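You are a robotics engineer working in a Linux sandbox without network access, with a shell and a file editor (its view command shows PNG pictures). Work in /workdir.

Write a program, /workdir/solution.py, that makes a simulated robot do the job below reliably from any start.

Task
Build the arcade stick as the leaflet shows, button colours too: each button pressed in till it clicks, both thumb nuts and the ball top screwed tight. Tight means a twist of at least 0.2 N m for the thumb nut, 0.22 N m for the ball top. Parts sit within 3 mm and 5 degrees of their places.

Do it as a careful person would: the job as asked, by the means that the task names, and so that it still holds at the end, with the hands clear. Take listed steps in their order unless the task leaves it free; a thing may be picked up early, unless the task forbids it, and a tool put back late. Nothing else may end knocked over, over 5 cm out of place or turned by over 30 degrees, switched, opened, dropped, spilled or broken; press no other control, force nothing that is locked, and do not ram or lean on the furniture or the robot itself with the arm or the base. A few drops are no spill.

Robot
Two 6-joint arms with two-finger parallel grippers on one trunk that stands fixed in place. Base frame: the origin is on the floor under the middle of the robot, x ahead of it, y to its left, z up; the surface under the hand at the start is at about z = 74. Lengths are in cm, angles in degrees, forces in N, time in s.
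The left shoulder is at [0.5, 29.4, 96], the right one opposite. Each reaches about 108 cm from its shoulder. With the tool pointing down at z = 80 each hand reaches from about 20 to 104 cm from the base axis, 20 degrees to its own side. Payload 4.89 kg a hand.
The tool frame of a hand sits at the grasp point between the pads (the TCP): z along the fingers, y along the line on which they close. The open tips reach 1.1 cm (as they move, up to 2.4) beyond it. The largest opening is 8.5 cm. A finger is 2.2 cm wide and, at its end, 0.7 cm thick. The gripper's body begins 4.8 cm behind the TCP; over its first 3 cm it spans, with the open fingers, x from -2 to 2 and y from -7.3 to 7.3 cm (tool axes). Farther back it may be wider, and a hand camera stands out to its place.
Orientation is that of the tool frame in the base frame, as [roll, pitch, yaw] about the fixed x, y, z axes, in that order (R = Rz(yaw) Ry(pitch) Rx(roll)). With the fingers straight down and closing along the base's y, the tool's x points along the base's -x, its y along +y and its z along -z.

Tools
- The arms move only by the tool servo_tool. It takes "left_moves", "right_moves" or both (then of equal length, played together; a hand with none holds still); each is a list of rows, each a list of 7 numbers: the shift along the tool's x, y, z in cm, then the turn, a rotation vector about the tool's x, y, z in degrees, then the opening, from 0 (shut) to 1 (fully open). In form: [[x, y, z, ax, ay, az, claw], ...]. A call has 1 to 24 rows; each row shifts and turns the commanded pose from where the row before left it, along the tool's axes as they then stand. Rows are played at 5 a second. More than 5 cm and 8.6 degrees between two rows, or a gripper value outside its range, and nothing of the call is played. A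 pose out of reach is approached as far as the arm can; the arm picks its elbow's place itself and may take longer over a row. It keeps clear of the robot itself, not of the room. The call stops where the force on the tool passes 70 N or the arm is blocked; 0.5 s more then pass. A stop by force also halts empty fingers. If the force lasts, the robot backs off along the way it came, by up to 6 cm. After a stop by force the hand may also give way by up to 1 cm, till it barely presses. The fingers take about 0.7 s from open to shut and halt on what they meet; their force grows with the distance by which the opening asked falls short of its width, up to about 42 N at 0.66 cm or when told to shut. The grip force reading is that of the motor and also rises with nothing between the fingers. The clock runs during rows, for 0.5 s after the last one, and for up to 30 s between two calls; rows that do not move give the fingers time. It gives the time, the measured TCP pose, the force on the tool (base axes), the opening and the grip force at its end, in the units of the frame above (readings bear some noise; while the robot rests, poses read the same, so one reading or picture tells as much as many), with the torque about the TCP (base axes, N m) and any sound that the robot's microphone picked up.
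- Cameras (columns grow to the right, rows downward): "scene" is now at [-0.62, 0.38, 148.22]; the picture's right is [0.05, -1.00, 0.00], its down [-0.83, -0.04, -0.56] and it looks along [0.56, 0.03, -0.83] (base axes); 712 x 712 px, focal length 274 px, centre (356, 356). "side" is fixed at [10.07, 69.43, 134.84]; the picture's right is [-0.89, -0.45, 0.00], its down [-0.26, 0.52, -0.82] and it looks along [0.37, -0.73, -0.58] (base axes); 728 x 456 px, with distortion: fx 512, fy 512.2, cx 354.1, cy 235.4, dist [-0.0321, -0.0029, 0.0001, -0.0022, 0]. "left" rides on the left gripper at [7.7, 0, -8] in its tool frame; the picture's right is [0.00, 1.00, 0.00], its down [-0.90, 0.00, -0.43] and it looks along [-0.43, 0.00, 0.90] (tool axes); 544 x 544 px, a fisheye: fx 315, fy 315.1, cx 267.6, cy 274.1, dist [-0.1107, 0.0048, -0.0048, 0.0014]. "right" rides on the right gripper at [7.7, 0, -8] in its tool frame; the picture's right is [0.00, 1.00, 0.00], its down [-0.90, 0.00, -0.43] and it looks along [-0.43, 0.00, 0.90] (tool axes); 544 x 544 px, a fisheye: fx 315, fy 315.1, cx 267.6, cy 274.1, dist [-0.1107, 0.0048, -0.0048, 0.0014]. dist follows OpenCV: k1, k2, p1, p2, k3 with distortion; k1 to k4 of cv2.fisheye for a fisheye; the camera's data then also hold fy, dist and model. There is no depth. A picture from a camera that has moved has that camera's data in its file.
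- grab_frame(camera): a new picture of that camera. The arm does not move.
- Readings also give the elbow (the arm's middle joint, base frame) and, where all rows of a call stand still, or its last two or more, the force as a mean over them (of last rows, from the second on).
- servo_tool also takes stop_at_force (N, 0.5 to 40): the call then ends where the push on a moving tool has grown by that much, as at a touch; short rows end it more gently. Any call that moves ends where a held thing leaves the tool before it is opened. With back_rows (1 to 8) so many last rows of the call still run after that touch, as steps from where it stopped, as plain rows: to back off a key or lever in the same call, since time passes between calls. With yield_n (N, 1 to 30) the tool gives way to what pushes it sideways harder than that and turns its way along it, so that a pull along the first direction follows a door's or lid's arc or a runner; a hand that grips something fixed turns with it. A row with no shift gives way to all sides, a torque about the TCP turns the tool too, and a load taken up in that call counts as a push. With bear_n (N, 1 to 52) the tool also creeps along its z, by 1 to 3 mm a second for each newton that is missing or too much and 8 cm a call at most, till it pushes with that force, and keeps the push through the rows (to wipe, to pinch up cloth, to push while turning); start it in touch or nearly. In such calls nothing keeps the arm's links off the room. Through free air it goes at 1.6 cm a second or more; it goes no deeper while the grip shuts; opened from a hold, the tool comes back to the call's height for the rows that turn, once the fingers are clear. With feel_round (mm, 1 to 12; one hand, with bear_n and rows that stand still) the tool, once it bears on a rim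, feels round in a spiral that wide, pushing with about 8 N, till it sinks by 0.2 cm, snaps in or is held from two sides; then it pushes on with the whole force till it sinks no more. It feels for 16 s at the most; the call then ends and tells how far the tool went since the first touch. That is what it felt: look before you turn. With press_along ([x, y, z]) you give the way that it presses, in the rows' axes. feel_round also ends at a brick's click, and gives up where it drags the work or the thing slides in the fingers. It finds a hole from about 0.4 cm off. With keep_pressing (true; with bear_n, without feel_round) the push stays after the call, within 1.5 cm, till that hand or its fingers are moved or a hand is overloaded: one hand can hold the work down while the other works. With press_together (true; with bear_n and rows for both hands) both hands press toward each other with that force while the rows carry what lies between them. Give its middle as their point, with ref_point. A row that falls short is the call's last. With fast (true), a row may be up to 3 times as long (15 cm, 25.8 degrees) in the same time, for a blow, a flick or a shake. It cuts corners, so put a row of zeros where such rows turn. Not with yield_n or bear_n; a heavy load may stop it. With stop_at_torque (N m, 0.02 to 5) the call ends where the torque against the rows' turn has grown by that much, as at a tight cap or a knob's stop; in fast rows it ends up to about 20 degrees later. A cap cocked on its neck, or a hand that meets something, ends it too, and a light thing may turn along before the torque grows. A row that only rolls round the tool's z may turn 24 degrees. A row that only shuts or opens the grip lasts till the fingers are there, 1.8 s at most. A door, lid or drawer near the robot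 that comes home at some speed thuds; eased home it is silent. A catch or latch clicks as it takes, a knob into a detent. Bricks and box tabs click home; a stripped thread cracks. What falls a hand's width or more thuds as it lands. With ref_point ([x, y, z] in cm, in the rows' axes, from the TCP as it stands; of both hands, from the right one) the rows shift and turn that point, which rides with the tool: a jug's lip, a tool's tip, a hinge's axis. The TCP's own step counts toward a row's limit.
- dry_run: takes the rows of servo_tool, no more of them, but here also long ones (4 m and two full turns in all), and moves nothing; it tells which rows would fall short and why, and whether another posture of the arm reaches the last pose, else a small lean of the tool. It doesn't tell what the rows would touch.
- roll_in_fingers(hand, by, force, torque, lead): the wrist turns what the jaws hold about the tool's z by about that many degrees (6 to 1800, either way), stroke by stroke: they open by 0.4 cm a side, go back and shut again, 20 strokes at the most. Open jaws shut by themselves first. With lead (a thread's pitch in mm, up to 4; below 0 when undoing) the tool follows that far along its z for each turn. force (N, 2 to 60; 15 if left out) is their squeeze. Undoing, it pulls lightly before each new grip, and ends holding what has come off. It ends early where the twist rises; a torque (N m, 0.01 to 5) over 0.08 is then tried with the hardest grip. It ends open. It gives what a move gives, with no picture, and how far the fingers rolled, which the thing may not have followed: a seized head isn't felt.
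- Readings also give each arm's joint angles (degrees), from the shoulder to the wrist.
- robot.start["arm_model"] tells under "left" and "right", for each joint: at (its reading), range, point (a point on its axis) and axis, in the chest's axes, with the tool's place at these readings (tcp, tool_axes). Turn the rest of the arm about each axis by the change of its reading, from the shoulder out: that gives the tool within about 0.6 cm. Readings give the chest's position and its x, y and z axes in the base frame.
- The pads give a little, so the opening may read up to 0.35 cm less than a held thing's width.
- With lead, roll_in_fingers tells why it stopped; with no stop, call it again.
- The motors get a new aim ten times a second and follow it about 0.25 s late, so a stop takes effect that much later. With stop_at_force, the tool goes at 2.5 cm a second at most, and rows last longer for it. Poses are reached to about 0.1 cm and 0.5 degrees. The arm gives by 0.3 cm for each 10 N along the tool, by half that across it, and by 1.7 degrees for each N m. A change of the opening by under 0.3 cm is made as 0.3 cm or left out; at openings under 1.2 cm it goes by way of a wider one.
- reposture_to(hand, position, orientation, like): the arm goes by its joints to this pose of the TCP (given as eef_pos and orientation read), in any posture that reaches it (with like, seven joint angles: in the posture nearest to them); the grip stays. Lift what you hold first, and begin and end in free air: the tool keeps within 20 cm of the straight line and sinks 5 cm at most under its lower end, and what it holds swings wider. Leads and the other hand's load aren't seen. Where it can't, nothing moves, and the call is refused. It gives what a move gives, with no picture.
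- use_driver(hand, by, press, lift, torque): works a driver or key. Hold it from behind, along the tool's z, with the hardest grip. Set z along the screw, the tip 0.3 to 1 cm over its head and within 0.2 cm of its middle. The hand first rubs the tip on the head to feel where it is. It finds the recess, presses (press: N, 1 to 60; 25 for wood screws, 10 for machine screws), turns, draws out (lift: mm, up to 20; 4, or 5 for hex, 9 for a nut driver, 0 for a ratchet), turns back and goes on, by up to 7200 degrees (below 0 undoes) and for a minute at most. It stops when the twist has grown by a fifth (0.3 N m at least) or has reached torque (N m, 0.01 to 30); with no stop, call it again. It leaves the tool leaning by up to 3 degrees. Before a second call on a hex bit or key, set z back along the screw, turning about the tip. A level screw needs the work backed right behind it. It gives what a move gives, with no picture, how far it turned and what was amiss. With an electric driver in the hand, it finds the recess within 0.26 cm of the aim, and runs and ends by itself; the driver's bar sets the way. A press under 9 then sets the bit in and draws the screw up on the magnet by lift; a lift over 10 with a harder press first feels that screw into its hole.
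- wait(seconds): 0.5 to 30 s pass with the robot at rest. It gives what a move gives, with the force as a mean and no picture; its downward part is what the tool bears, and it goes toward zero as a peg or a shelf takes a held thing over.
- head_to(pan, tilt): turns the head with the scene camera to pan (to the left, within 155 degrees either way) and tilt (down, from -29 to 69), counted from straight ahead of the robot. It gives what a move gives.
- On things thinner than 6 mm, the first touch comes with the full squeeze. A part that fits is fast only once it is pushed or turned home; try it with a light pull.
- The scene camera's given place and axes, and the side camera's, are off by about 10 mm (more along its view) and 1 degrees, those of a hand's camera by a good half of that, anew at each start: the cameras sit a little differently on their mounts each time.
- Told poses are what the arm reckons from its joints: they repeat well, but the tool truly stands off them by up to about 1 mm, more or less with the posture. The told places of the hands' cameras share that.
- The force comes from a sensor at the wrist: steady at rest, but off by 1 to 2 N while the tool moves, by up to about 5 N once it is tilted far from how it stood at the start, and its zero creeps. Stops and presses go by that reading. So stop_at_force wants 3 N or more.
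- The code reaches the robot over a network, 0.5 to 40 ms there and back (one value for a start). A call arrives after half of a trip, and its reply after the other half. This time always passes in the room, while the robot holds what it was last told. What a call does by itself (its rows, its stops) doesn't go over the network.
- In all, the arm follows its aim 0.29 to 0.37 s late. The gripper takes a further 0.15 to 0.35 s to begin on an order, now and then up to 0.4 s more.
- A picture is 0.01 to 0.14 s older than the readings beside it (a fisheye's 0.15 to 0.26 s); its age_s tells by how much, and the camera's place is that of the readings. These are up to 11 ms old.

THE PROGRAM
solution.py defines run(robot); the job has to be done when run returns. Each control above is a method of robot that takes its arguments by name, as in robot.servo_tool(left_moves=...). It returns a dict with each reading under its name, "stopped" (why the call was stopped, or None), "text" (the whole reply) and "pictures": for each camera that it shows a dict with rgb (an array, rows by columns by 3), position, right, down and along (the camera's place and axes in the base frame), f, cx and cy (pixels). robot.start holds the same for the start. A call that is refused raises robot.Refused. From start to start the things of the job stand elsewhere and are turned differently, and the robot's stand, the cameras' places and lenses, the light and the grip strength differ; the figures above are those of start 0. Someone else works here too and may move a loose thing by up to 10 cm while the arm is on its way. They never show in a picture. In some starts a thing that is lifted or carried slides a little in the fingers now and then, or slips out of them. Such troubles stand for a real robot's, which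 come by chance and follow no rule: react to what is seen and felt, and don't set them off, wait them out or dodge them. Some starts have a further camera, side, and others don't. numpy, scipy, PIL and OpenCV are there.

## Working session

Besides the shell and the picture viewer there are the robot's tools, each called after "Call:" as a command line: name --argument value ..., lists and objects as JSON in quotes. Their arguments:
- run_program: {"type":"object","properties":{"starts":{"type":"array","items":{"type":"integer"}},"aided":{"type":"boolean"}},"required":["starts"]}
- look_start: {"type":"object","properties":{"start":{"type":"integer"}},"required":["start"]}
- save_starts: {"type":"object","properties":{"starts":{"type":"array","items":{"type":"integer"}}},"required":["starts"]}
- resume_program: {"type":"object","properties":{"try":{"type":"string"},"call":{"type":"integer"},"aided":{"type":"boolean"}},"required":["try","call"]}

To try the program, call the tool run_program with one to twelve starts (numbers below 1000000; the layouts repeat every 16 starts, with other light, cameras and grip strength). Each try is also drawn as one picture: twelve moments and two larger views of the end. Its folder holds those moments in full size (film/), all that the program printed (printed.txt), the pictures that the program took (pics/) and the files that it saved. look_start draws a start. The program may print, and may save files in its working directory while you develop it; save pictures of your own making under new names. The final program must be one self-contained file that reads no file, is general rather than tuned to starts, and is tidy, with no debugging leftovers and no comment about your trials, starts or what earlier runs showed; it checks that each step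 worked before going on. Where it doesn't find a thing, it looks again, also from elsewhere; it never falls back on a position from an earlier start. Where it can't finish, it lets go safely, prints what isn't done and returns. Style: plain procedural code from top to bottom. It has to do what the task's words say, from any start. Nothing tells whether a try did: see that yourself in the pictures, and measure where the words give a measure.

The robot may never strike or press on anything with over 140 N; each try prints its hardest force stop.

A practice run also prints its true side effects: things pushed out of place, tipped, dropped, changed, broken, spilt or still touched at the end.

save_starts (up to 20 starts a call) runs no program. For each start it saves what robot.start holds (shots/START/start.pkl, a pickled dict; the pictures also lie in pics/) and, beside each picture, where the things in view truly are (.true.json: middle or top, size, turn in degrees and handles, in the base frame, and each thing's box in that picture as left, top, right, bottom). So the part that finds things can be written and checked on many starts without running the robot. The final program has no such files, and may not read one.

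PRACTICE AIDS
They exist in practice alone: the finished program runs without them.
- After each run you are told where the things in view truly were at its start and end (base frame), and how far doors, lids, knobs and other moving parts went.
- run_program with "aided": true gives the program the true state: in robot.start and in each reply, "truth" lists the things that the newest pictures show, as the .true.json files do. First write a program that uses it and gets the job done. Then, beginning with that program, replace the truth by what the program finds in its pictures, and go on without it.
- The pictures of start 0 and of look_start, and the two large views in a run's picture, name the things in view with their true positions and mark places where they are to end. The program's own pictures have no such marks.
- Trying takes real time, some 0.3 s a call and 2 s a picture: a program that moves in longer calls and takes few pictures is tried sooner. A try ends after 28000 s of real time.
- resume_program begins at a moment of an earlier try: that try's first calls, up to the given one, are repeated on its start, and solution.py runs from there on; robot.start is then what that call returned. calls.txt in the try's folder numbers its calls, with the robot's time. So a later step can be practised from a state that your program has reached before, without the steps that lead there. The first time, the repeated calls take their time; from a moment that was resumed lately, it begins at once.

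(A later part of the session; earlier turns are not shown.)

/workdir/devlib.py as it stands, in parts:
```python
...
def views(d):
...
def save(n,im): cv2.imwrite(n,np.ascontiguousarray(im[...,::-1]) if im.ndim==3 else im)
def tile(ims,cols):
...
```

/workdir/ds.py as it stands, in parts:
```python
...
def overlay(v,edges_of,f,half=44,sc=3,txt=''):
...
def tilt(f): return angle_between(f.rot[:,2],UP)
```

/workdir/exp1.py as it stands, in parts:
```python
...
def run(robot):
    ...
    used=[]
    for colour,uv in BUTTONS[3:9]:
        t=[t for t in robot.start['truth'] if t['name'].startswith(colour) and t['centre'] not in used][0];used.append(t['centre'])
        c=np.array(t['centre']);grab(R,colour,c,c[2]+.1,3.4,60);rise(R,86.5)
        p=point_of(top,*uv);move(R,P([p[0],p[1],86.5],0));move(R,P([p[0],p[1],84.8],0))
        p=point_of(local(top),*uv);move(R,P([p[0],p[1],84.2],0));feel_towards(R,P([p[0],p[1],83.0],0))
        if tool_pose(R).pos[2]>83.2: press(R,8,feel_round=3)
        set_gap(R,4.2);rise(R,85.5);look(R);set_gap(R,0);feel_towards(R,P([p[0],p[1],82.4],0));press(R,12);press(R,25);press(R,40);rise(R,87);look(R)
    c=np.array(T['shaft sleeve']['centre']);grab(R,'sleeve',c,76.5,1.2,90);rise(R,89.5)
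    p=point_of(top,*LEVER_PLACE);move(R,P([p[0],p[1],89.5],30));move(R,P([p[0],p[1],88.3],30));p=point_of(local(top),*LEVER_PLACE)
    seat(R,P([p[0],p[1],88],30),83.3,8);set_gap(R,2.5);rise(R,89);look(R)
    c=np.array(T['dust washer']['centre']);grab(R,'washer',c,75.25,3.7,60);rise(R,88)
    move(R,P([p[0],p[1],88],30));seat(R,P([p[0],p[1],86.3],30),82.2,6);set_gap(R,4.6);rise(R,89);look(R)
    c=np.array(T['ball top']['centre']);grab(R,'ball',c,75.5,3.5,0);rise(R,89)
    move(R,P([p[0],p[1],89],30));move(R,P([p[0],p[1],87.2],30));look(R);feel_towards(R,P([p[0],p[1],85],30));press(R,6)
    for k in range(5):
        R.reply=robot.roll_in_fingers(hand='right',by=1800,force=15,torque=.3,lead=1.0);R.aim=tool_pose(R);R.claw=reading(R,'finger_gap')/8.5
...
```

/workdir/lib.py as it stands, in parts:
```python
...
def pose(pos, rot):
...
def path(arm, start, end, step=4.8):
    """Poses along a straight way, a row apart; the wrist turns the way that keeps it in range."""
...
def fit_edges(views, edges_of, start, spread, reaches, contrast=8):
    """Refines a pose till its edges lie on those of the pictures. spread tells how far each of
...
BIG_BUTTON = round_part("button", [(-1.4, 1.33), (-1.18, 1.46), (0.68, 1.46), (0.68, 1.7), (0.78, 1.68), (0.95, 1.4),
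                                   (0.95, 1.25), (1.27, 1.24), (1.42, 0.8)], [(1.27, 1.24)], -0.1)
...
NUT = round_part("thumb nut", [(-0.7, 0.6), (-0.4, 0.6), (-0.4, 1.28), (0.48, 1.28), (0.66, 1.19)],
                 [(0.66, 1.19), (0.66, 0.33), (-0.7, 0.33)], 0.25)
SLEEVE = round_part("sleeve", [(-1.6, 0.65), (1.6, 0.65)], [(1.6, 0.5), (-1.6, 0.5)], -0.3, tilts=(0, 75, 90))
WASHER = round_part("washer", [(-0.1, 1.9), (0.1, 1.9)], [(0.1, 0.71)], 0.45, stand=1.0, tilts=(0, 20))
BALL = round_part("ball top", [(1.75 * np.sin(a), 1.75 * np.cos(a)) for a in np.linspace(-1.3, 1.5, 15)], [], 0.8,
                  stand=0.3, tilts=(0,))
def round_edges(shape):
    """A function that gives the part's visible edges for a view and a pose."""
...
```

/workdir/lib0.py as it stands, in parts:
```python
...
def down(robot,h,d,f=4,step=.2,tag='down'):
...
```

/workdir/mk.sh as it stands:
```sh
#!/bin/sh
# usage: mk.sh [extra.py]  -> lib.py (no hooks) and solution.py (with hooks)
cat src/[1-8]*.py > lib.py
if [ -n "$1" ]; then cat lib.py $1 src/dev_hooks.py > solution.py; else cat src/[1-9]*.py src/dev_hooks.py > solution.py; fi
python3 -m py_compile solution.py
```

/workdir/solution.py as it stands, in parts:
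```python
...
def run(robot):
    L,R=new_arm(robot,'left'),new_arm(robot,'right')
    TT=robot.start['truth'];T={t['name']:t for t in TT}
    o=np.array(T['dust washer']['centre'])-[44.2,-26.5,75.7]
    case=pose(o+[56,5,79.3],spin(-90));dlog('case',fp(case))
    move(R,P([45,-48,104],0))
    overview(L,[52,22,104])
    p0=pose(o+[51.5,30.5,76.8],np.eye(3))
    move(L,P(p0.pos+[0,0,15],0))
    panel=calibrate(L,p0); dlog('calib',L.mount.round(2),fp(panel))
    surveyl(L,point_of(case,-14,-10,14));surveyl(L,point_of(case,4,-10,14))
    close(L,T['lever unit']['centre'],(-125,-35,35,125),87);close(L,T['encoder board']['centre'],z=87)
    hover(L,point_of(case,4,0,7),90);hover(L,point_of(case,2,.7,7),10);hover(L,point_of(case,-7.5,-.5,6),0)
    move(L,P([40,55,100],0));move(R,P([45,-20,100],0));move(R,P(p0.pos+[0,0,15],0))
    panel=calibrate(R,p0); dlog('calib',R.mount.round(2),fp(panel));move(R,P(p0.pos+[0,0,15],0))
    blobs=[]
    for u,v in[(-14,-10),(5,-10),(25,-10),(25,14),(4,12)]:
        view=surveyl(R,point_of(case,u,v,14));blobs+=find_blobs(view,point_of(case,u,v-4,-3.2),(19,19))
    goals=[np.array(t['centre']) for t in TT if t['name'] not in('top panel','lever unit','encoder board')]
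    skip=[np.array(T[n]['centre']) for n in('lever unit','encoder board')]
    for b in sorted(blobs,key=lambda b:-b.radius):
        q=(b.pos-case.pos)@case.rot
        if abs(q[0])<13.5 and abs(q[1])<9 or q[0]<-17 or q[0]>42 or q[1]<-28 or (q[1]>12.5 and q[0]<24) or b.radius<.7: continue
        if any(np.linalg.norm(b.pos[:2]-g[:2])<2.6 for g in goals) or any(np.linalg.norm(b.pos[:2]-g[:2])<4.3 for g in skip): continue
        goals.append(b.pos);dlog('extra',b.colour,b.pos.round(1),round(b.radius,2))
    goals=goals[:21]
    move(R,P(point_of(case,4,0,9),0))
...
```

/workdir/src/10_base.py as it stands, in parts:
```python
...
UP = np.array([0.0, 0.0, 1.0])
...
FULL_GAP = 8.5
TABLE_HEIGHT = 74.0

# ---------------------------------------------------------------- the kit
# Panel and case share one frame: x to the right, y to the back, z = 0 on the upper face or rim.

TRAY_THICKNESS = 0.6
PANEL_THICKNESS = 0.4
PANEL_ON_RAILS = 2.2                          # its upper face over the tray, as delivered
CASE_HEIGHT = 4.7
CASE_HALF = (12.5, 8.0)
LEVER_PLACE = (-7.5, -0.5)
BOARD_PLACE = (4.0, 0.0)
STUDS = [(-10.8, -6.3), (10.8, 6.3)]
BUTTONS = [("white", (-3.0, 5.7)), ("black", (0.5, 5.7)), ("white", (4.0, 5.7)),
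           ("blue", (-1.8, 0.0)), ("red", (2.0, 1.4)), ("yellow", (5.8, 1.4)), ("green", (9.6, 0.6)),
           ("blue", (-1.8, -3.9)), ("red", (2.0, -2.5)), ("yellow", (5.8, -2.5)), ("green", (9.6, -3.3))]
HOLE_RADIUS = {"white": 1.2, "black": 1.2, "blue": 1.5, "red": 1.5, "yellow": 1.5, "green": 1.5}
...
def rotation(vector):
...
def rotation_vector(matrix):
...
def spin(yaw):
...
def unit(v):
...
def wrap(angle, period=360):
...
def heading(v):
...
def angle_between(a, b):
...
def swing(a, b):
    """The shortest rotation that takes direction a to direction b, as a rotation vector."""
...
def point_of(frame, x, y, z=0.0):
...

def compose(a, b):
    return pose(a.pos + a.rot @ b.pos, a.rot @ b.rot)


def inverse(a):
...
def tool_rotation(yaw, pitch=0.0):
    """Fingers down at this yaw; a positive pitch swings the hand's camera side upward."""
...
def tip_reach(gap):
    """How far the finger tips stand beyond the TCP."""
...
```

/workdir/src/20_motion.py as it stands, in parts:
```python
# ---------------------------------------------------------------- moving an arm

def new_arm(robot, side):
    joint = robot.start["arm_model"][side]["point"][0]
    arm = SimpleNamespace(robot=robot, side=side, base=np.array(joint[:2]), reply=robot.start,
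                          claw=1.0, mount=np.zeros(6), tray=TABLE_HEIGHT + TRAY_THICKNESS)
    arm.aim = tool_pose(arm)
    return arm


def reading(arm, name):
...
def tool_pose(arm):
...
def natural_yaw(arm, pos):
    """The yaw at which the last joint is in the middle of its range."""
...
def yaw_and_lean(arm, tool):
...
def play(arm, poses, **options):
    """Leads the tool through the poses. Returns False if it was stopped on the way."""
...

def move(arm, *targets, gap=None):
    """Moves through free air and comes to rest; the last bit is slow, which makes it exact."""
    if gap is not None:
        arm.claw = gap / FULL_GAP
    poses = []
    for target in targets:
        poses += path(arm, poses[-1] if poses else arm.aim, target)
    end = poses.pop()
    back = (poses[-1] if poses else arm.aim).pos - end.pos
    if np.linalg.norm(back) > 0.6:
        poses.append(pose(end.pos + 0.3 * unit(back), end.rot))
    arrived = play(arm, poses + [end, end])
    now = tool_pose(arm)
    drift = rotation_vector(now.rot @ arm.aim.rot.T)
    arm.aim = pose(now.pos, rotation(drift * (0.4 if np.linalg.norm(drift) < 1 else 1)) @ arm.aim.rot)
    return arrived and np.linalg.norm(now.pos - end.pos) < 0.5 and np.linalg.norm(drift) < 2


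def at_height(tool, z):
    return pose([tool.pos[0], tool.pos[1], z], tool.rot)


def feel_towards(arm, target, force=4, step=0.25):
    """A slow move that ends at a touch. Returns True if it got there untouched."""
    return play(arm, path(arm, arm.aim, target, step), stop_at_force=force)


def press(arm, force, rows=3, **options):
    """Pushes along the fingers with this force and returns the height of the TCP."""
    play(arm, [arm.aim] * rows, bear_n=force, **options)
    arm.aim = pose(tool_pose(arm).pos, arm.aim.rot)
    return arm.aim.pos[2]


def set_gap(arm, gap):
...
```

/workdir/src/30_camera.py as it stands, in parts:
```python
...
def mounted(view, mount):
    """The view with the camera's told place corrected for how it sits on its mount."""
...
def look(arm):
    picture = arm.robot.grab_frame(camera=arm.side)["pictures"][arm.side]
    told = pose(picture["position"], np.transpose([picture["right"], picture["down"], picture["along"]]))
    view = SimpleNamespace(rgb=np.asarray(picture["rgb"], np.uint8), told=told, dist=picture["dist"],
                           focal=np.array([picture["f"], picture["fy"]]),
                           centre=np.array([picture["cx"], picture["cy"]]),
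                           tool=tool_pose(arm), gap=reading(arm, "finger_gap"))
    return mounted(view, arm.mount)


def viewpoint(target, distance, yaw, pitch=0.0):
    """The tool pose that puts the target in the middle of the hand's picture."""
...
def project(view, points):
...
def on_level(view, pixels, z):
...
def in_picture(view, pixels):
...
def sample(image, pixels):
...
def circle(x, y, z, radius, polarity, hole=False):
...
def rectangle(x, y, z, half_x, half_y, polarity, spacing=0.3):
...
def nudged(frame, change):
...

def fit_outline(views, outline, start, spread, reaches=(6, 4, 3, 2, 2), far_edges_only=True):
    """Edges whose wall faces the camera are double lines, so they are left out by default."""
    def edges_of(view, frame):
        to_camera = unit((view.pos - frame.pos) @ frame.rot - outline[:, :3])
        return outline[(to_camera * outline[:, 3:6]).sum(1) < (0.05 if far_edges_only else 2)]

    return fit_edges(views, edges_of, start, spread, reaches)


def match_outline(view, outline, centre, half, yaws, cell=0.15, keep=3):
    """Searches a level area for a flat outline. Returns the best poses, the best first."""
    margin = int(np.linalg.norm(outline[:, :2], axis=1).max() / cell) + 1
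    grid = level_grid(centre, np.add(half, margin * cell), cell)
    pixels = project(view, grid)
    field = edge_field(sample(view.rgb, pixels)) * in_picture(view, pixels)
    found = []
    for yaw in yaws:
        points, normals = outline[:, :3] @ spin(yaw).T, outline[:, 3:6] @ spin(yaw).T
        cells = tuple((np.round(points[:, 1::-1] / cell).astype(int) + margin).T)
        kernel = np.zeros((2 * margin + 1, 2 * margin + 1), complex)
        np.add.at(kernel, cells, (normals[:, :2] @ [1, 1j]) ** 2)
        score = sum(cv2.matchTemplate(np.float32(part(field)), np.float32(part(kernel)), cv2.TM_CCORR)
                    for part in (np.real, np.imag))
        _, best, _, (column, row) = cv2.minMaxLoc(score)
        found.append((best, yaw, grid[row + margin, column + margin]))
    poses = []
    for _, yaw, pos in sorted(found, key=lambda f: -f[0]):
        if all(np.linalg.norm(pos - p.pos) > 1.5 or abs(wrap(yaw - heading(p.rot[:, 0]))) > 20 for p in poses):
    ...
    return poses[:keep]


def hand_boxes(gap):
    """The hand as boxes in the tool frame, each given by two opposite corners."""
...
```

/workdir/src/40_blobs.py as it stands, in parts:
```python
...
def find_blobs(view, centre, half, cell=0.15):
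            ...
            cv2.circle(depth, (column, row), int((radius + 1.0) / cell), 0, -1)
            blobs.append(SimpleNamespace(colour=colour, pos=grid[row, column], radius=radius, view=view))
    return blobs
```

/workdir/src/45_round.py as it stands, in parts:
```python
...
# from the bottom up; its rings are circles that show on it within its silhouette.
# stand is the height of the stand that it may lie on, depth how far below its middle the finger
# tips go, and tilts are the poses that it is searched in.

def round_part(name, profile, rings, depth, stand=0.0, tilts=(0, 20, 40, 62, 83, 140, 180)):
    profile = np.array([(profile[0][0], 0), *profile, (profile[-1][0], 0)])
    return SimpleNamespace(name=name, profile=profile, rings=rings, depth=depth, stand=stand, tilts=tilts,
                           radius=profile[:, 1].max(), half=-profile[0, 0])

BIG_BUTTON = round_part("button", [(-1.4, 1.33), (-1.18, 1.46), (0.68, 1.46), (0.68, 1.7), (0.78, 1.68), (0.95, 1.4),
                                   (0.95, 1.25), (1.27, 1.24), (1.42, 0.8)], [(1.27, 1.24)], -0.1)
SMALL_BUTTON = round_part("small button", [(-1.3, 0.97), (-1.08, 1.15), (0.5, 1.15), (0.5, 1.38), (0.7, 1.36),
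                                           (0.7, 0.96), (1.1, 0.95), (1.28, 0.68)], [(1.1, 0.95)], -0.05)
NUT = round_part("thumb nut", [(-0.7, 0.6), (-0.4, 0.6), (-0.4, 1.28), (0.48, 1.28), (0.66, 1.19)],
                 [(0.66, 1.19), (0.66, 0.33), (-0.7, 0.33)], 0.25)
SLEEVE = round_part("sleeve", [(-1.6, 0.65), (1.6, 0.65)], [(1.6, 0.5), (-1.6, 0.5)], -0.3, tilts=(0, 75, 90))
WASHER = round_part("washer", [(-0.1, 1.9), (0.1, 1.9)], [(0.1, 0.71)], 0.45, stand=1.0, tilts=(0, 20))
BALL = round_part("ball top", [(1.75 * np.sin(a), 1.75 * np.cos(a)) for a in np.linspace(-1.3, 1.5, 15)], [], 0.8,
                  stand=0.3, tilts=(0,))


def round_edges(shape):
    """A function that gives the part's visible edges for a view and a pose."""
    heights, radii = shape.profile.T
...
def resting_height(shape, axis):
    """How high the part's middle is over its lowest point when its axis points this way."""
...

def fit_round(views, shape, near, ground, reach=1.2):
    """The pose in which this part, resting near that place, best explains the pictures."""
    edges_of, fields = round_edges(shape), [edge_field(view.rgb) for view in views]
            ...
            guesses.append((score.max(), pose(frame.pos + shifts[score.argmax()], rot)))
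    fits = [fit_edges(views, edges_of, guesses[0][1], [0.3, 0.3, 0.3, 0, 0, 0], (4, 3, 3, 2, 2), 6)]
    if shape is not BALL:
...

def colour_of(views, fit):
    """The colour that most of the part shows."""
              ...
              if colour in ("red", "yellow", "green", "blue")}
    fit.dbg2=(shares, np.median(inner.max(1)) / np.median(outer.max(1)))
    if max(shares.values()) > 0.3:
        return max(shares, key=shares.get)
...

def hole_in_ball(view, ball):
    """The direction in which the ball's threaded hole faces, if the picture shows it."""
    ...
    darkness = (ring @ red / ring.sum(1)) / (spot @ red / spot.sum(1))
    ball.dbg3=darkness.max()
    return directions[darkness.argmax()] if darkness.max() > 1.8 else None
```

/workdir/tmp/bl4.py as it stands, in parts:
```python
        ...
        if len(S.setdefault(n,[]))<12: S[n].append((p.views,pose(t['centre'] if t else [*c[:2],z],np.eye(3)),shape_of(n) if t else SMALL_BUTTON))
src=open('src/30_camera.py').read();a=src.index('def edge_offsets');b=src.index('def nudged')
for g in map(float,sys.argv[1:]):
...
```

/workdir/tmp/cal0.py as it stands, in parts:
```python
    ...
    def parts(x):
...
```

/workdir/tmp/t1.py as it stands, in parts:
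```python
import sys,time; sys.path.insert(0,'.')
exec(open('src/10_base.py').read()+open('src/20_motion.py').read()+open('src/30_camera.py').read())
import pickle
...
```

```bash
cd /workdir && cat > tmp/h1.py <<'E'
import sys,re; sys.path.insert(0,'/workdir')
from ds import *
ims=[]
for s in (0,1,6):
    d=f'runs/007_start{s}';V=views(d);log=open(d+'/log.txt').read()
    cal=[eval(m) for m in re.findall(r'^calib \[.*?\] (\[.*?\])',log,re.M)]
    for v in V.values():
        if v.side!='right' or 'calib' in v.where or 'grab' in v.where: continue
        v.pos=v.pos-[0,0,cal[1][2]-79.7]
        sh,dz={1.3:(SLEEVE,2.73),2.5:(NUT,2.25),3.3:(BIG_BUTTON,2.45),3.4:(BIG_BUTTON,2.45),3.7:(WASHER,1.76),3.5:(BALL,1.5)}.get(round(v.gap,1),(None,0))
        if not sh or v.tool.pos[2]>88.5 or (sh is SLEEVE and 'local' in v.where) or (sh is NUT and v.tool.pos[2]>86): continue
        ld(v);e=round_edges(sh);g=pose(v.tool.pos-[0,0,dz],np.eye(3))
        f=fit_edges([v],e,g,[.2,.2,.03,0,0,0],(6,4,3,2,2),5);f2=fit_edges([v],e,g,[.2,.2,.2,8,8,8],(6,4,3,2,2),5)
        t=[t for t in v.truth if np.linalg.norm(np.array(t['centre'])-g.pos)<1]
        print(s,v.id,sh.name,'%.2f'%f.support,((f.pos-g.pos)@v.tool.rot).round(2),'| free %.2f'%f2.support,((f2.pos-g.pos)@v.tool.rot).round(2),'t%.0f'%tilt(f2),'| truth',t and (((t[0]['centre']-g.pos)@v.tool.rot).round(2),t[0]['tilt']))
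        if s<6 and (sh is not BIG_BUTTON or v.id%2): ims.append(overlay(v,e,f,75,2,'%d %d %.2f'%(s,v.id,f.support)))
save('tmp/a.png',tile(ims,5))
E
python3 tmp/h1.py
```

```text
0 23 thumb nut 0.80 [-0.06 -0.03  0.  ] | free 0.83 [-0.12 -0.03  0.07] t1 | truth (array([-0.11, -0.18,  0.01]), 0)
0 26 thumb nut 0.84 [-0.11 -0.03  0.  ] | free 0.88 [-0.15 -0.04  0.06] t1 | truth (array([-0.01, -0.12,  0.02]), 1)
0 29 button 0.53 [-0.19 -0.06 -0.01] | free 0.68 [-0.15 -0.06 -0.07] t2 | truth (array([-0.2 , -0.17, -0.05]), 1)
0 33 button 0.56 [-0.28 -0.03 -0.02] | free 0.64 [-0.19 -0.04 -0.14] t2 | truth (array([-0.19, -0.15, -0.08]), 1)
0 37 button 0.68 [-0.22 -0.08 -0.01] | free 0.67 [-0.19 -0.07 -0.05] t1 | truth (array([-0.26, -0.15,  0.01]), 1)
0 41 button 0.58 [-0.18 -0.05 -0.01] | free 0.61 [-0.13 -0.04 -0.07] t1 | truth (array([-0.1 , -0.18, -0.01]), 1)
0 51 button 0.66 [-0.2  -0.01 -0.01] | free 0.64 [-0.16 -0.02 -0.05] t1 | truth (array([-0.12, -0.13, -0.02]), 0)
0 56 sleeve 0.50 [-0.08 -0.01  0.  ] | free 0.49 [-0.07 -0.01 -0.02] t1 | truth (array([-0.1 , -0.14,  0.04]), 1)
0 59 washer 0.74 [-0.12 -0.03 -0.01] | free 0.71 [-0.08 -0.04 -0.06] t1 | truth (array([-0.05, -0.18,  0.  ]), 1)
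0 62 ball top 0.76 [ 0.05 -0.01  0.01] | free 0.74 [ 0.02 -0.01  0.04] t1 | truth (array([ 0.02, -0.23,  0.03]), 0)
1 26 sleeve 0.23 [ 0.08 -0.09  0.  ] | free 0.29 [ 0.01 -0.06 -0.03] t6 | truth []
1 31 button 0.57 [-0.11  0.01 -0.01] | free 0.62 [-0.06  0.01 -0.07] t1 | truth (array([-0.05, -0.01, -0.04]), 1)
1 35 button 0.52 [-0.12 -0.05 -0.01] | free 0.60 [-0.05 -0.06 -0.12] t1 | truth (array([ 0.03, -0.04, -0.09]), 0)
1 39 button 0.69 [-0.13 -0.03 -0.02] | free 0.76 [-0.07 -0.03 -0.11] t1 | truth (array([-0.09,  0.05, -0.04]), 0)
1 43 button 0.60 [-0.08 -0.02 -0.01] | free 0.64 [-0.04 -0.02 -0.06] t1 | truth (array([ 0.  ,  0.05, -0.07]), 0)
1 47 button 0.55 [-0.11 -0.04 -0.  ] | free 0.60 [-0.09 -0.04 -0.03] t1 | truth (array([-0.06, -0.02, -0.09]), 1)
1 51 button 0.68 [-0.11 -0.03 -0.  ] | free 0.63 [-0.1  -0.03 -0.01] t1 | truth (array([-0.05,  0.05, -0.01]), 0)
1 56 sleeve 0.44 [-0.09 -0.02 -0.  ] | free 0.52 [-0.06 -0.   -0.04] t1 | truth (array([-0.08, -0.01, -0.06]), 1)
1 59 washer 0.68 [ 0.06 -0.02  0.01] | free 0.78 [ 0.01 -0.02  0.1 ] t1 | truth (array([0.02, 0.03, 0.1 ]), 1)
1 62 button 0.13 [ 0.03 -0.01  0.  ] | free 0.13 [-0.    0.08  0.03] t4 | truth (array([-0.16,  0.01, -0.9 ]), 1)
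6 26 thumb nut 0.38 [-0.24 -0.09 -0.  ] | free 0.30 [-0.16 -0.06 -0.09] t7 | truth (array([ 0.  , -0.02, -0.09]), 1)
6 29 button 0.23 [ 0.24 -0.07  0.  ] | free 0.31 [ 0.2  -0.09  0.04] t1 | truth (array([ 0.03,  0.02, -0.04]), 0)
6 33 button 0.33 [0.18 0.04 0.  ] | free 0.24 [0.16 0.04 0.08] t2 | truth (array([ 0.06, -0.03, -0.08]), 0)
6 37 button 0.20 [0.2  0.02 0.  ] | free 0.25 [0.17 0.02 0.11] t1 | truth (array([-0.04, -0.  , -0.  ]), 0)
6 41 button 0.27 [0.27 0.09 0.  ] | free 0.28 [ 0.07 -0.   -0.09] t8 | truth (array([ 0.02, -0.03, -0.  ]), 0)
6 51 button 0.35 [ 0.13 -0.09 -0.  ] | free 0.35 [ 0.18 -0.06 -0.07] t2 | truth (array([-0.02,  0.05,  0.02]), 1)
6 56 sleeve 0.20 [ 0.11 -0.03  0.  ] | free 0.25 [ 0.15 -0.03  0.08] t3 | truth (array([ 0.02, -0.01,  0.05]), 2)
6 59 washer 0.12 [0.03 0.05 0.  ] | free 0.17 [ 0.04  0.05 -0.07] t3 | truth (array([-0.06,  0.03,  0.07]), 1)
6 62 button 0.29 [0.07 0.01 0.  ] | free 0.30 [0.03 0.   0.04] t3 | truth (array([-0.01, -0.02, -0.73]), 0)
```

View /workdir/tmp/a.png

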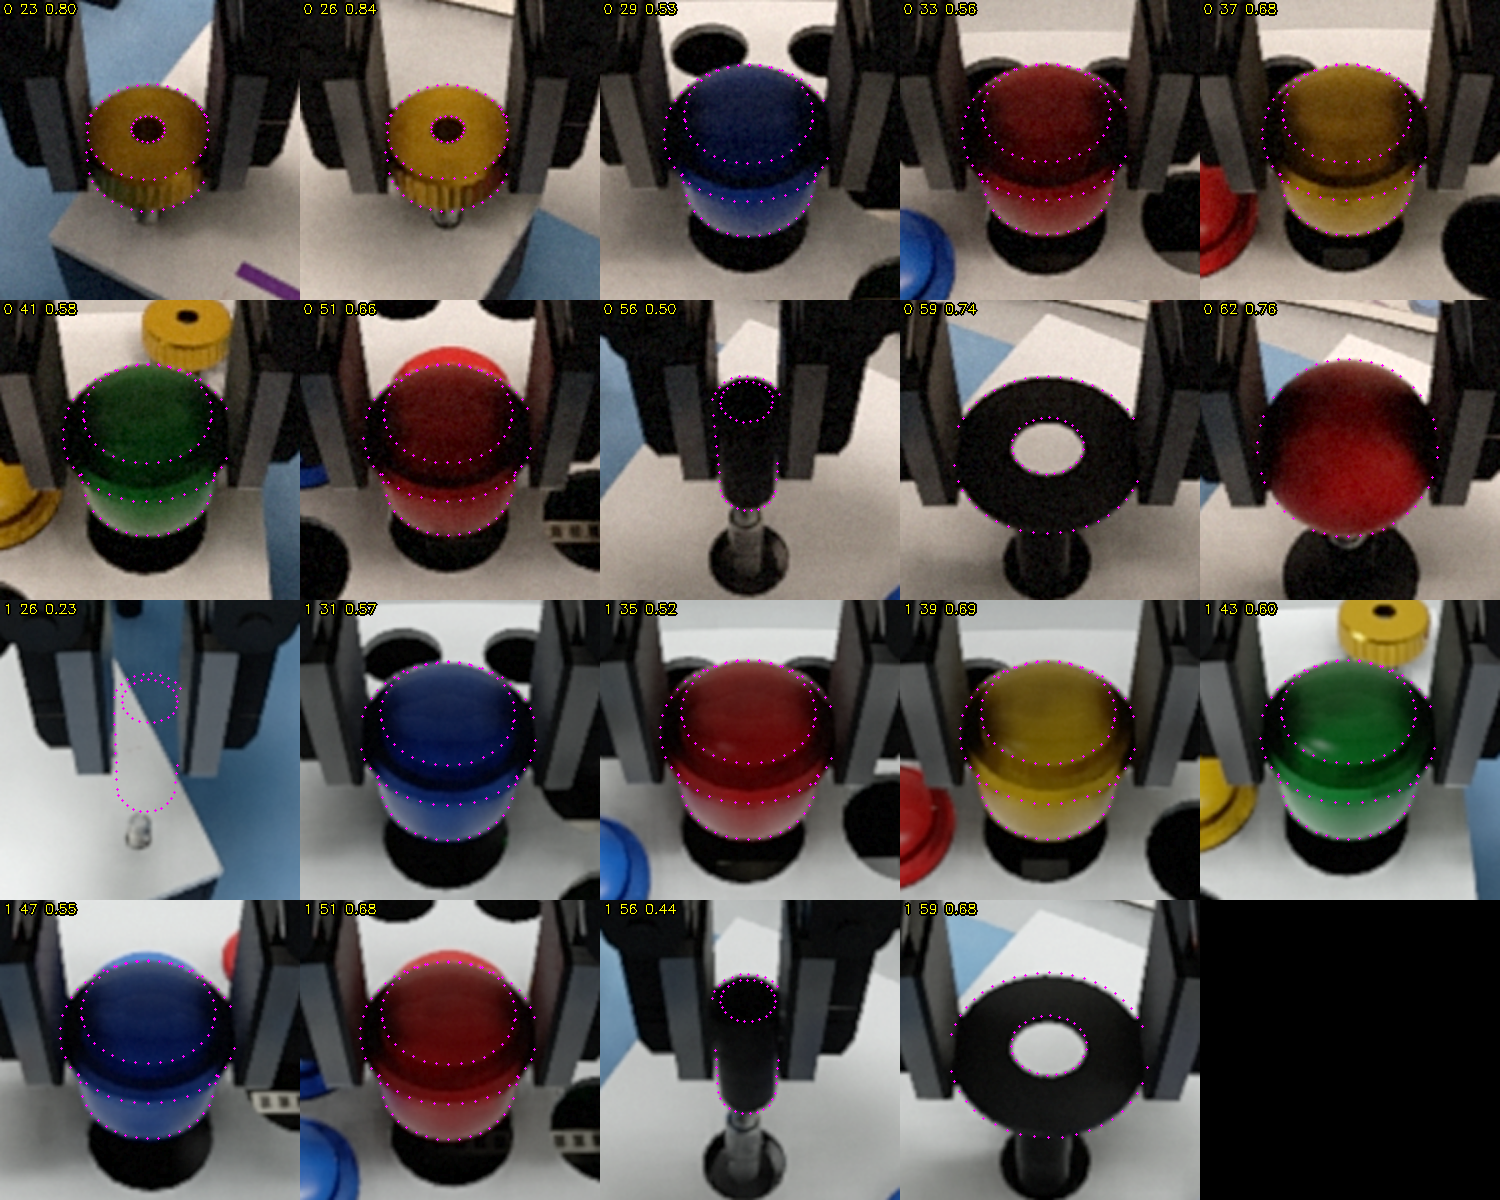

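```bash
cd /workdir && cp -r src tmp/src_old && python3 - <<'E'
import re
# ---- camera: fit_outline takes a shape
s=open('src/30_camera.py').read()
a=s.index('def fit_outline(');b=s.index('def match_outline(')
s=s[:a]+s[b:]
open('src/30_camera.py','w').write(s)

# ---- motion
s=open('src/20_motion.py').read()
s=s.replace('''claw=1.0, mount=np.zeros(6), tray=TABLE_HEIGHT + TRAY_THICKNESS)''','''claw=1.0, held=None, mount=np.zeros(6), tray=TABLE_HEIGHT + TRAY_THICKNESS)''')
a=s.index('def move(');b=s.index('def at_height(')
s=s[:a]+'''def move(arm, *targets, gap=None, step=4.8):
    """Moves through free air and comes to rest; the last bit is slow, which makes it exact."""
    if gap is not None:
        arm.claw = gap / FULL_GAP
    poses, start = [], arm.aim
    for target in targets:
        *way, end = path(arm, start, target, step)
        back = (way[-1] if way else start).pos - end.pos
        if np.linalg.norm(back) > 0.6:
            way.append(pose(end.pos + 0.3 * unit(back), end.rot))
        poses += way + [end]
        start = end
    arrived = play(arm, poses + [end])
    now = tool_pose(arm)
    drift = rotation_vector(now.rot @ arm.aim.rot.T)
    arm.aim = pose(now.pos, rotation(drift * (0.4 if np.linalg.norm(drift) < 1 else 1)) @ arm.aim.rot)
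    check_grip(arm)
    require(arrived and np.linalg.norm(now.pos - end.pos) < 0.5 and np.linalg.norm(drift) < 2,
            "the hand did not get to its place")


def check_grip(arm):
    held = arm.held
    if held and reading(arm, "finger_gap") < held.width - 0.5:
        arm.held = None
        require(False, f"the {held.shape.name} slipped out of the fingers")


'''+s[b:]
s=s.replace('''def feel_towards(arm, target, force=4, step=0.25):
    """A slow move that ends at a touch. Returns True if it got there untouched."""
    return play(arm, path(arm, arm.aim, target, step), stop_at_force=force)
''','''def travel(arm, target, height, **options):
    """Goes up to this height at least, across, and down to the target."""
    height = max(height, target.pos[2])
    corners = [at_height(arm.aim, height)] if arm.aim.pos[2] < height - 0.3 else []
    corners += [at_height(target, height)] if target.pos[2] < height - 0.3 else []
    move(arm, *corners, target, **options)


def feel_down(arm, z, force=4, step=0.25):
    """Goes slowly down to z or to a touch, and returns the height of the TCP."""
    play(arm, path(arm, arm.aim, at_height(arm.aim, z), step), stop_at_force=force)
    check_grip(arm)
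    return tool_pose(arm).pos[2]
''')
s=s.replace('''    arm.aim = pose(tool_pose(arm).pos, arm.aim.rot)
    return arm.aim.pos[2]
''','''    arm.aim = pose(tool_pose(arm).pos, arm.aim.rot)
    check_grip(arm)
    return arm.aim.pos[2]
''')
s=s.replace('''# ---------------------------------------------------------------- moving an arm

''','''# ---------------------------------------------------------------- moving an arm

def require(condition, trouble):
    """Ends the present try at a step if something is amiss."""
    if not condition:
        raise RuntimeError(trouble)


''')
s=s.rstrip('\n')+'''


def touch_height(arm, spot, margin):
    """Feels with the shut finger tips how high the surface near this spot is."""
    tool = pose(spot + tip_reach(0) * UP, arm.aim.rot)
    move(arm, at_height(tool, max(arm.aim.pos[2], tool.pos[2] + margin)), gap=0)
    set_gap(arm, 0)
    move(arm, at_height(tool, tool.pos[2] + margin))
    return feel_down(arm, tool.pos[2] - min(margin, 1.2), 3, 0.2) - tip_reach(0)


'''
open('src/20_motion.py','w').write(s)

s=open('src/10_base.py').read()
s=s.replace('''TABLE_HEIGHT = 74.0
''','''TABLE_HEIGHT = 74.0
HIGH = 30.0                                   # a TCP this far over the tray clears the leaflet too
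CRUISE = 12.0                                 # one this far over it clears the kit
''')
s=s.replace('''def compose(a, b):''','''def seen_from(frame, points):
    return (points - frame.pos) @ frame.rot


def level_distance(a, b):
    return np.linalg.norm((np.asarray(a) - b)[..., :2], axis=-1)


def tilt_of(frame):
    return angle_between(frame.rot[:, 2], UP)


def compose(a, b):''')
open('src/10_base.py','w').write(s)
E
cat > src/35_flat.py <<'E'
# ---------------------------------------------------------------- flat parts
# A flat part is searched for by the edges at one level of its outline. Its frame lies on its
# upper face, height over what it rests on. Edges whose wall faces the camera show as double
# lines, so they count only where walls_hidden. A fit needs a support of least.

def flat_part(name, outlines, height, least, level=0.0, walls_hidden=False):
    outline = np.vstack(outlines)
    return SimpleNamespace(name=name, outline=outline, height=height, least=least, level=level,
                           walls_hidden=walls_hidden, size=np.abs(outline[:, :2]).max(0))


PANEL = flat_part("top panel", [rectangle(0, 0, 0, *CASE_HALF, 1, 0.5), circle(*LEVER_PLACE, 0, 1.2, 1, True)]
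                  + [circle(*stud, 0, 0.35, 1, True) for stud in STUDS]
                  + [circle(*place, 0, HOLE_RADIUS[colour], 1, True) for colour, place in BUTTONS], PANEL_ON_RAILS, 0.7)
CASE = flat_part("case", [rectangle(0, 0, 0, 12.48, 7.99, -1, 0.5), rectangle(*LEVER_PLACE, -3.05, 2.8, 2.8, 1)]
                 + [circle(*stud, 0, 0.69, 1) for stud in STUDS]
                 + [circle(BOARD_PLACE[0] + x, 0, -3.4, 0.48, 1) for x in (-3.4, 3.4)], CASE_HEIGHT, 0.6)
LEVER = flat_part("lever unit", [rectangle(0, 0, 0, 2.65, 2.65, 0, 0.2)], 2.9, 0.8, walls_hidden=True)
BOARD = flat_part("encoder board", [np.array([row for row in rectangle(0, 0, 0, 4.0, 1.8, 0, 0.2) if abs(row[0]) > 2.9]),
                                    circle(-3.4, 0, 0, 0.28, 0, True), circle(3.4, 0, 0, 0.28, 0, True),
                                    rectangle(-0.7, 0, 0.1, 0.5, 0.5, 0, 0.1), rectangle(1.85, 1.11, 1.0, 0.65, 0.69, 0, 0.15),
                                    rectangle(0, -1.44, 0.8, 2.73, 0.36, 1, 0.2), rectangle(-1.15, 1.44, 0.8, 1.57, 0.36, 1, 0.2)],
                  0.16, 0.77, level=0.8)


def fit_flat(views, shape, start, spread, reaches=(6, 4, 3, 2, 2), covered=()):
    """Refines a flat part's pose. covered lists the (place, radius) of what stands on it."""
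    outline = shape.outline
    for place, radius in covered:
        outline = outline[level_distance(outline[:, :2], place) > radius]

    def edges_of(view, frame):
        to_camera = unit(seen_from(frame, view.pos) - outline[:, :3])
        return outline[shape.walls_hidden | ((to_camera * outline[:, 3:6]).sum(1) < 0.05)]

    return fit_edges(views, edges_of, start, spread, reaches)


def find_flat(view, shape, near, reach, yaws=range(0, 360, 4), covered=()):
    """The pose of the part within reach of a place and at about its height, or None."""
    edges = shape.outline[np.abs(shape.outline[:, 2] - shape.level) < 0.25]
    guesses = match_outline(view, edges, near + shape.level * UP, (reach, reach), yaws, 0.12 + shape.size[0] / 100, 5)
    fits = [fit_flat([view], shape, pose(guess.pos - shape.level * UP, guess.rot), [0.6, 0.6, 0.6, 2, 2, 3],
                     (8, 6, 4, 3, 2, 2), covered) for guess in guesses]
    return max((fit for fit in fits if fit.support > shape.least and fit.count > 70),
               key=lambda fit: fit.support, default=None)


def calibrate(arm, panel):
    """Learns how the camera sits on the hand, from views of the panel and a touch on it.
    Returns the panel's pose."""
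    yaw = natural_yaw(arm, panel.pos) / 2
    stations = [pose(panel.pos + 9.5 * UP, tool_rotation(yaw + turn)) for turn in (-70, 0, 70)]
    stations += [viewpoint(panel.pos, 20, yaw + 50, 27), viewpoint(panel.pos, 21, yaw, -15)]
    points, sights = PANEL.outline[::4, :3], []
    for station in stations:
        move(arm, station, gap=FULL_GAP)
        view = look(arm)
        fit = find_flat(view, PANEL, panel.pos, 2.5, heading(panel.rot[:, 0]) + np.arange(-6, 7, 2))
        if fit:
            sights.append((view, project(view, points @ fit.rot.T + fit.pos)))
    require(len(sights) >= 4, "the top panel is not where it was seen")

    def misses(x, touched):
        placed = nudged(panel, x[6:])
        return np.concatenate([(project(mounted(view, x[:6]), points @ placed.rot.T + placed.pos) - pixels)
                               [in_picture(view, pixels)].ravel() for view, pixels in sights]
                              + [x[:6], np.full(50, 0 if touched is None else 20 * (placed.pos[2] - touched))])

    result = least_squares(misses, np.r_[arm.mount, np.zeros(6)], loss="soft_l1", args=(None,))
    spot = point_of(nudged(panel, result.x[6:]), *PANEL_WEB)
    move(arm, pose(spot + 8 * UP, tool_rotation(yaw)), gap=0)
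    touched = touch_height(arm, spot, 1.8)
    move(arm, at_height(arm.aim, spot[2] + 9.5))
    result = least_squares(misses, result.x, loss="soft_l1", args=(touched,))
    require(abs(touched - spot[2]) < 1.1 and np.median(np.abs(result.fun)) < 1, "the views of the panel disagree")
    arm.mount = result.x[:6]
    return nudged(panel, result.x[6:])


E
sed -i 's/^STUDS = .*/&\nPANEL_WEB = (0.1, -1.25)                      # solid panel near its middle/' src/10_base.py
python3 - <<'E'
s=open('/workdir/src/40_blobs.py').read()
s=s.replace('radius=radius, view=view))','radius=radius))').rstrip('\n')+'\n\n\n'
open('/workdir/src/40_blobs.py','w').write(s)
s=open('/workdir/src/45_round.py').read()
a=s.index("    fits = [fit_edges(views, edges_of, guesses[0][1]");b=s.index('def colour_of')
s=s[:a]+'''    upright = fit_edges(views, edges_of, guesses[0][1], [0.3, 0.3, 0.3, 0, 0, 0], (5, 4, 3, 3, 2, 2), 6)
    tilted = [fit_edges(views, edges_of, guess, [0.3, 0.3, 0.3, 10, 10, 10], (4, 3, 3, 2, 2), 6)
              for _, guess in sorted(guesses, key=lambda g: -g[0])[:4]]
    fits = [fit for fit in tilted if tilt_of(fit) > least_tilt and fit.support > max(shape.least, 0.55)]
    fits += [upright] if upright.support > shape.least else []
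    for fit in fits:
        fit.shape, fit.score = shape, fit.count * (2 - 1 / fit.support)
    return max(fits, key=lambda fit: fit.score + 45 * (fit is upright), default=None)


'''+s[b:]
s=s.replace('''def fit_round(views, shape, near, ground, reach=1.2):
    """The pose in which this part, resting near that place, best explains the pictures."""''','''def fit_round(views, shape, near, ground, least_tilt, reach=1.3):
    """The pose in which this part, resting near that place, best explains the pictures, or None.
    It counts as upright unless a tilt of more than least_tilt is clearly better."""''')
s=s.replace('''    fit.dbg2=(shares, np.median(inner.max(1)) / np.median(outer.max(1)))
''','').replace('''    ball.dbg3=darkness.max()
''','').replace('darkness.max() > 1.8','darkness.max() > 1.9')
s=s.replace('''# stand is the height of the stand that it may lie on, depth how far below its middle the finger
# tips go, and tilts are the poses that it is searched in.

def round_part(name, profile, rings, depth, stand=0.0, tilts=(0, 20, 40, 62, 83, 140, 180)):''','''# A fit needs a support of least. depth is how far below its middle the finger tips go, stand the
# height of the stand that it comes on, and tilts are the poses that it is searched in.

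def round_part(name, profile, rings, least, depth=0.0, stand=0.0, tilts=(0, 20, 40, 62, 83, 140, 180)):''')
s=s.replace('rings=rings, depth=depth, stand=stand, tilts=tilts,\n                           radius','rings=rings, least=least, depth=depth, stand=stand,\n                           tilts=tilts, radius')
s=s.replace('[(1.27, 1.24)], -0.1)','[(1.27, 1.24)], 0.42, -0.1)').replace('[(1.1, 0.95)], -0.05)','[(1.1, 0.94)], 0.3, -0.05)').replace('(1.1, 0.95), (1.28','(1.1, 0.94), (1.28')
s=s.replace('(-0.7, 0.33)], 0.25)','(-0.7, 0.33)], 0.58, 0.25)').replace('(-1.6, 0.5)], -0.3, tilts','(-1.6, 0.5)], 0.56, -0.3, tilts').replace('[(0.1, 0.71)], 0.45, stand','[(0.1, 0.71)], 0.6, 0.45, stand').replace('[], 0.8,\n','[], 0.85, 0.8,\n')
s=s.replace('''                  stand=0.3, tilts=(0,))
''','''                  stand=0.3, tilts=(0,))
SHAFT = round_part("shaft", [(-1.85, 0.45), (0.8, 0.45), (0.8, 0.3), (1.85, 0.3)], [], 0.3)
SHAPES_IN = {"red": [BIG_BUTTON, BALL], "yellow": [BIG_BUTTON, NUT], "green": [BIG_BUTTON], "blue": [BIG_BUTTON],
             "white": [SMALL_BUTTON, NUT], "black": [SMALL_BUTTON, SLEEVE, WASHER]}
''')
s=s.replace('''def hole_in_ball(''','''def recognise(views, near, ground, colour):
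    """Which of the parts that come in this colour rests near that place, and how, or None."""
    fits = [fit_round(views, shape, near, ground, 55 if (shape, colour) == (SMALL_BUTTON, "black") else 9)
            for shape in SHAPES_IN[colour]]
    part = max(filter(None, fits), key=lambda fit: fit.score, default=None)
    if part:
        part.colour = colour_of(views, part)
        if part.shape is NUT and part.colour == "white":        # brass that glares
            part.colour = "yellow"
    return part


def hole_in_ball(''').replace('55 if (shape, colour) == (SMALL_BUTTON, "black") else 9','55 if shape is SMALL_BUTTON and colour == "black" else 9')
open('/workdir/src/45_round.py','w').write(s)
E
cat > src/50_bench.py <<'E'
# ---------------------------------------------------------------- what lies where

WRIST_BOXES = np.array([((-4.3, -4.5, -30.0), (4.3, 4.5, -7.8)), ((2.0, -2.5, -10.5), (9.7, 2.5, -6.5))])
LEAFLET_SLOPE = 0.53
SURVEYS = [[(-14, -10), (5, -10), (25, -10), (25, 14), (4, 12)],
           [(16, 4), (34, 6), (34, -14), (16, -14), (-3, -14), (-26, -12), (-26, 10), (-8, 10), (2, 2)]]


def new_bench():
    """blobs are the patches of colour seen so far, fitted what stands on the panel, ruled_out the
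    places already looked at in vain, and hints the places to look at first."""
    fitted = [SimpleNamespace(place=stud, radius=0.4, top=1.2, colour=None) for stud in STUDS]
    return SimpleNamespace(case=None, panel=None, closed=False, fitted=fitted, shaft=LEVER_PLACE, blobs=[],
                           ruled_out=[], hints=[], leaflet=np.empty((0, 3)), snags=np.empty((0, 3)))


def facing(bench):
    """The tool's yaw with the camera toward the front of the case."""
    return heading(bench.case.rot[:, 1])


def post(place, bottom, top, radius):
    return np.vstack([circle(place[0], place[1], z, r, 0)[::2, :3]
                      for z in np.arange(top, bottom, -0.9) for r in (radius, radius / 2)])


def obstacles(arm, bench):
    """Points on everything that the hand has to keep clear of."""
    case = [rectangle(0, 0, z, *CASE_HALF, 0, 0.5)[:, :3] for z in np.arange(0, -CASE_HEIGHT, -0.9)]
    case += [post(thing.place, 0, thing.top, thing.radius) for thing in bench.fitted]
    points = [(np.vstack(case) + PANEL_THICKNESS * UP) @ bench.case.rot.T + bench.case.pos, bench.leaflet, bench.snags]
    if not bench.closed and not (arm.held and arm.held.shape is PANEL):
        points.append(PANEL.outline[:, :3] @ bench.panel.rot.T + bench.panel.pos)
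    return np.vstack(points + [post(blob.pos, arm.tray - 0.5, arm.tray + 3, min(blob.radius + 0.1, 1.75))
                               for blob in bench.blobs if not over_case(bench, blob.pos)])


def room(points, tool, gap):
    """How far the hand stays from the nearest of the points; below 0 it hits one."""
    local = seen_from(tool, points[np.linalg.norm(points - tool.pos, axis=1) < 24])
    boxes = np.vstack([hand_boxes(gap), WRIST_BOXES])
    beyond = np.maximum(boxes.min(1)[:, None] - local, local - boxes.max(1)[:, None])
    return (np.linalg.norm(np.maximum(beyond, 0), axis=2) + np.minimum(beyond.max(2), 0)).min(initial=10)


def over_case(bench, pos, margin=0.0):
    return np.all(np.abs(seen_from(bench.case, pos)[..., :2]) < np.add(CASE_HALF, margin), axis=-1)


def find_leaflet(views, bench, cell=0.3):
    """Points on the leaflet: the leaning plane behind the case on which the views agree."""
    def on_plane(x, foot, height):
        local = np.stack([x, foot + LEAFLET_SLOPE * height, height - CASE_HEIGHT - TRAY_THICKNESS], -1)
        return local @ bench.case.rot.T + bench.case.pos

    xs, feet, agreement = np.arange(-40, 40, cell), np.arange(9, 26, 0.4), []
    x, height = np.meshgrid(xs, np.arange(1, 16, cell))
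    for foot in feet:
        prints = []
        for view in views:
            pixels = project(view, on_plane(x, foot, height))
            grey = sample(view.rgb, pixels).mean(2)
            fine = cv2.GaussianBlur(grey, (0, 0), 0.8) - cv2.GaussianBlur(grey, (0, 0), 3)
            prints.append(fine / np.sqrt(cv2.GaussianBlur(fine ** 2, (0, 0), 3) + 16) * in_picture(view, pixels))
        agreement.append((np.sum(prints, 0) ** 2 - np.sum(np.square(prints), 0)).mean(0) / 2)
    agreement = np.minimum(cv2.blur(np.array(agreement), (9, 1)), 1.0) - 0.35
    found = []
    for middle in feet[8:-8]:
        for slope in np.arange(-0.26, 0.27, 0.02):
            line = middle + slope * xs
            total = np.cumsum(agreement[np.abs(line - feet[:, None]).argmin(0), np.arange(len(xs))])
            last = (total - np.minimum.accumulate(total)).argmax()
            first = total[:last + 1].argmin()
            found.append((total[last] - total[first], middle, slope, xs[first], xs[last]))
    _, middle, slope, left, right = max(found)
    if right - left < 15:
        middle, slope, left, right = 12.0, 0.0, -25.0, 25.0     # not seen: keep off the whole back
    x, height = np.meshgrid(np.arange(right + 1, min(left, right - 44) - 1, -0.8), np.arange(0, 28, 0.8))
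    return on_plane(x, middle + slope * x - 0.4, height).reshape(-1, 3)


def note_blobs(arm, bench, view):
    """Adds the view's patches of colour that may be loose parts on the table or on the panel."""
    level, top = arm.tray + 1.5, bench.case.pos[2] + 1.2
    for blob in find_blobs(view, on_level(view, view.centre, level), (19, 19)):
        sight = blob.pos + np.linspace(0, 1, 30)[:, None] * (view.pos - blob.pos)
        x, y, _ = seen_from(bench.case, blob.pos)
        if not (abs(x) < 48 and -28.5 < y < 26) or np.any(level_distance(bench.leaflet, blob.pos) < 1):
            continue
        if not np.any(over_case(bench, sight, 0.4) & (sight[:, 2] < top)):
            if bench.closed or np.any(np.abs(seen_from(bench.panel, blob.pos)[:2]) > np.add(CASE_HALF, 0.8)):
                bench.blobs.append(blob)
        elif bench.closed:
            blob.pos = on_level(view, project(view, blob.pos), top)
            local = seen_from(bench.case, blob.pos)[:2]
            if over_case(bench, blob.pos) and all(level_distance(local, thing.place) > 1.8 for thing in bench.fitted):
                bench.blobs.append(blob)


def forget_blobs(bench, pos, radius):
    bench.blobs = [blob for blob in bench.blobs if level_distance(blob.pos, pos) > radius]


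def survey(arm, bench, stations, turn=0):
    bench.blobs, bench.ruled_out, views = [], [], []
    for x, y in stations:
        target = pose(point_of(bench.case, x, y, 14), tool_rotation(facing(bench) + turn))
        travel(arm, target, target.pos[2], gap=FULL_GAP)
        views.append(look(arm))
    if not len(bench.leaflet):
        bench.leaflet = find_leaflet(views, bench)
    for view in views:
        note_blobs(arm, bench, view)


def look_closely(arm, bench, place):
    """Two views of a place from different sides."""
    over = np.array([place[0], place[1], arm.tray + CRUISE + 1.5 * over_case(bench, place)])
    middle = natural_yaw(arm, over)
    views = []
    for turn in sorted((-35, 35), key=lambda turn: abs(middle + turn - yaw_and_lean(arm, arm.aim)[0])):
        travel(arm, pose(over, tool_rotation(middle + turn)), over[2], gap=FULL_GAP)
        views.append(look(arm))
    forget_blobs(bench, over, 7.5)
    known = bench.blobs
    bench.blobs = []
    for view in views:
        note_blobs(arm, bench, view)
    bench.blobs = known + [blob for blob in bench.blobs if level_distance(blob.pos, over) < 13]
    return views


def likely_places(bench, shape, colour):
    """Where the part may lie, the likeliest place first."""
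    tint = {"black": ("black", "grey"), "yellow": ("yellow", "white") if shape is NUT else ("yellow",)}.get(colour, (colour,))
    blobs = [blob for blob in bench.blobs if blob.colour in tint]
    places = []
    for blob in blobs:
        mates = [mate for mate in blobs if level_distance(mate.pos, blob.pos) < 1.5]
        weights = [np.exp(-((mate.radius - 0.93 * shape.radius) / 0.3) ** 2) / (1 if mate.colour == tint[0] else 2) + 0.02
                   for mate in mates]
        pos = np.average([mate.pos for mate in mates], axis=0, weights=weights)
        x, y, _ = seen_from(bench.case, pos)
        off_tray = max(0, abs(x) - 38, y - 13, -y - 24)
        places.append((max(weights) * min(len(mates), 3) ** 0.5 / (1 + off_tray / 2 + 3 * over_case(bench, pos)), pos))
    return [pos for _, pos in sorted(places, key=lambda place: -place[0])
            if all(level_distance(pos, other) > 1.7 or seen not in (shape.name + colour, "")
                   for other, seen in bench.ruled_out)]


def find_round(arm, bench, shape, colour):
    """Looks for the part at the likely places, and surveys the table anew when they run out."""
    for stations, turn in [(None, 0), (SURVEYS[0], 0), (SURVEYS[1], 0), (SURVEYS[0] + SURVEYS[1], 50)]:
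        if stations:
            survey(arm, bench, stations, turn)
        for _ in range(6):
            places = [bench.hints.pop()] if bench.hints else likely_places(bench, shape, colour)
            if not places:
                break
            views = look_closely(arm, bench, places[0])
            near = next((pos for pos in likely_places(bench, shape, colour) if level_distance(pos, places[0]) < 2.5), places[0])
            ground = bench.panel.pos[2] if over_case(bench, near) else arm.tray
            part = recognise(views, near, ground, colour)
            if part and part.shape is shape and part.colour == colour:
                settle(arm, bench, part, ground, views)
                return part
            bench.ruled_out += [(pos, shape.name + colour) for pos in (places[0], near)]
    require(False, f"no {colour} {shape.name} was found")


def settle(arm, bench, part, ground, views):
    """Completes a found part: what it rests on, and which way a ball's hole faces."""
    lowest = part.pos[2] - resting_height(part.shape, part.rot[:, 2])
    levels = [ground] if over_case(bench, part.pos) else [ground, ground - TRAY_THICKNESS, ground + part.shape.stand]
    part.ground = min(levels, key=lambda level: abs(level - lowest))
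    if abs(part.ground - lowest) < 0.25:
        part.pos[2] += part.ground - lowest
    forget_blobs(bench, part.pos, max(part.shape.radius, part.shape.half) + 0.5)
    if part.shape is BALL:
        hole = find_hole(arm, bench, part, views)
        part.rot = np.eye(3) if hole is None else rotation(swing(UP, -hole))


def find_hole(arm, bench, ball, views):
    """Looks for the ball's hole from above, then from all sides; unseen, it faces down."""
    holes = [hole for hole in (hole_in_ball(view, ball) for view in views) if hole is not None]
    points = obstacles(arm, bench)
    for turn in (-120, -40, 40, 120):
        station = viewpoint(ball.pos, 19, natural_yaw(arm, ball.pos) + turn, -22)
        if not holes and room(points, station, FULL_GAP) > 1:
            travel(arm, station, arm.tray + CRUISE)
            holes = [hole for hole in [hole_in_ball(look(arm), ball)] if hole is not None]
    return unit(np.sum(holes, 0)) if holes else None


def find_in_view(arm, shape, places, height, yaw):
    """Looks for a flat part from over each place in turn, and returns it once it is right below."""
    places = [np.array(place[:2], float) for place in places]
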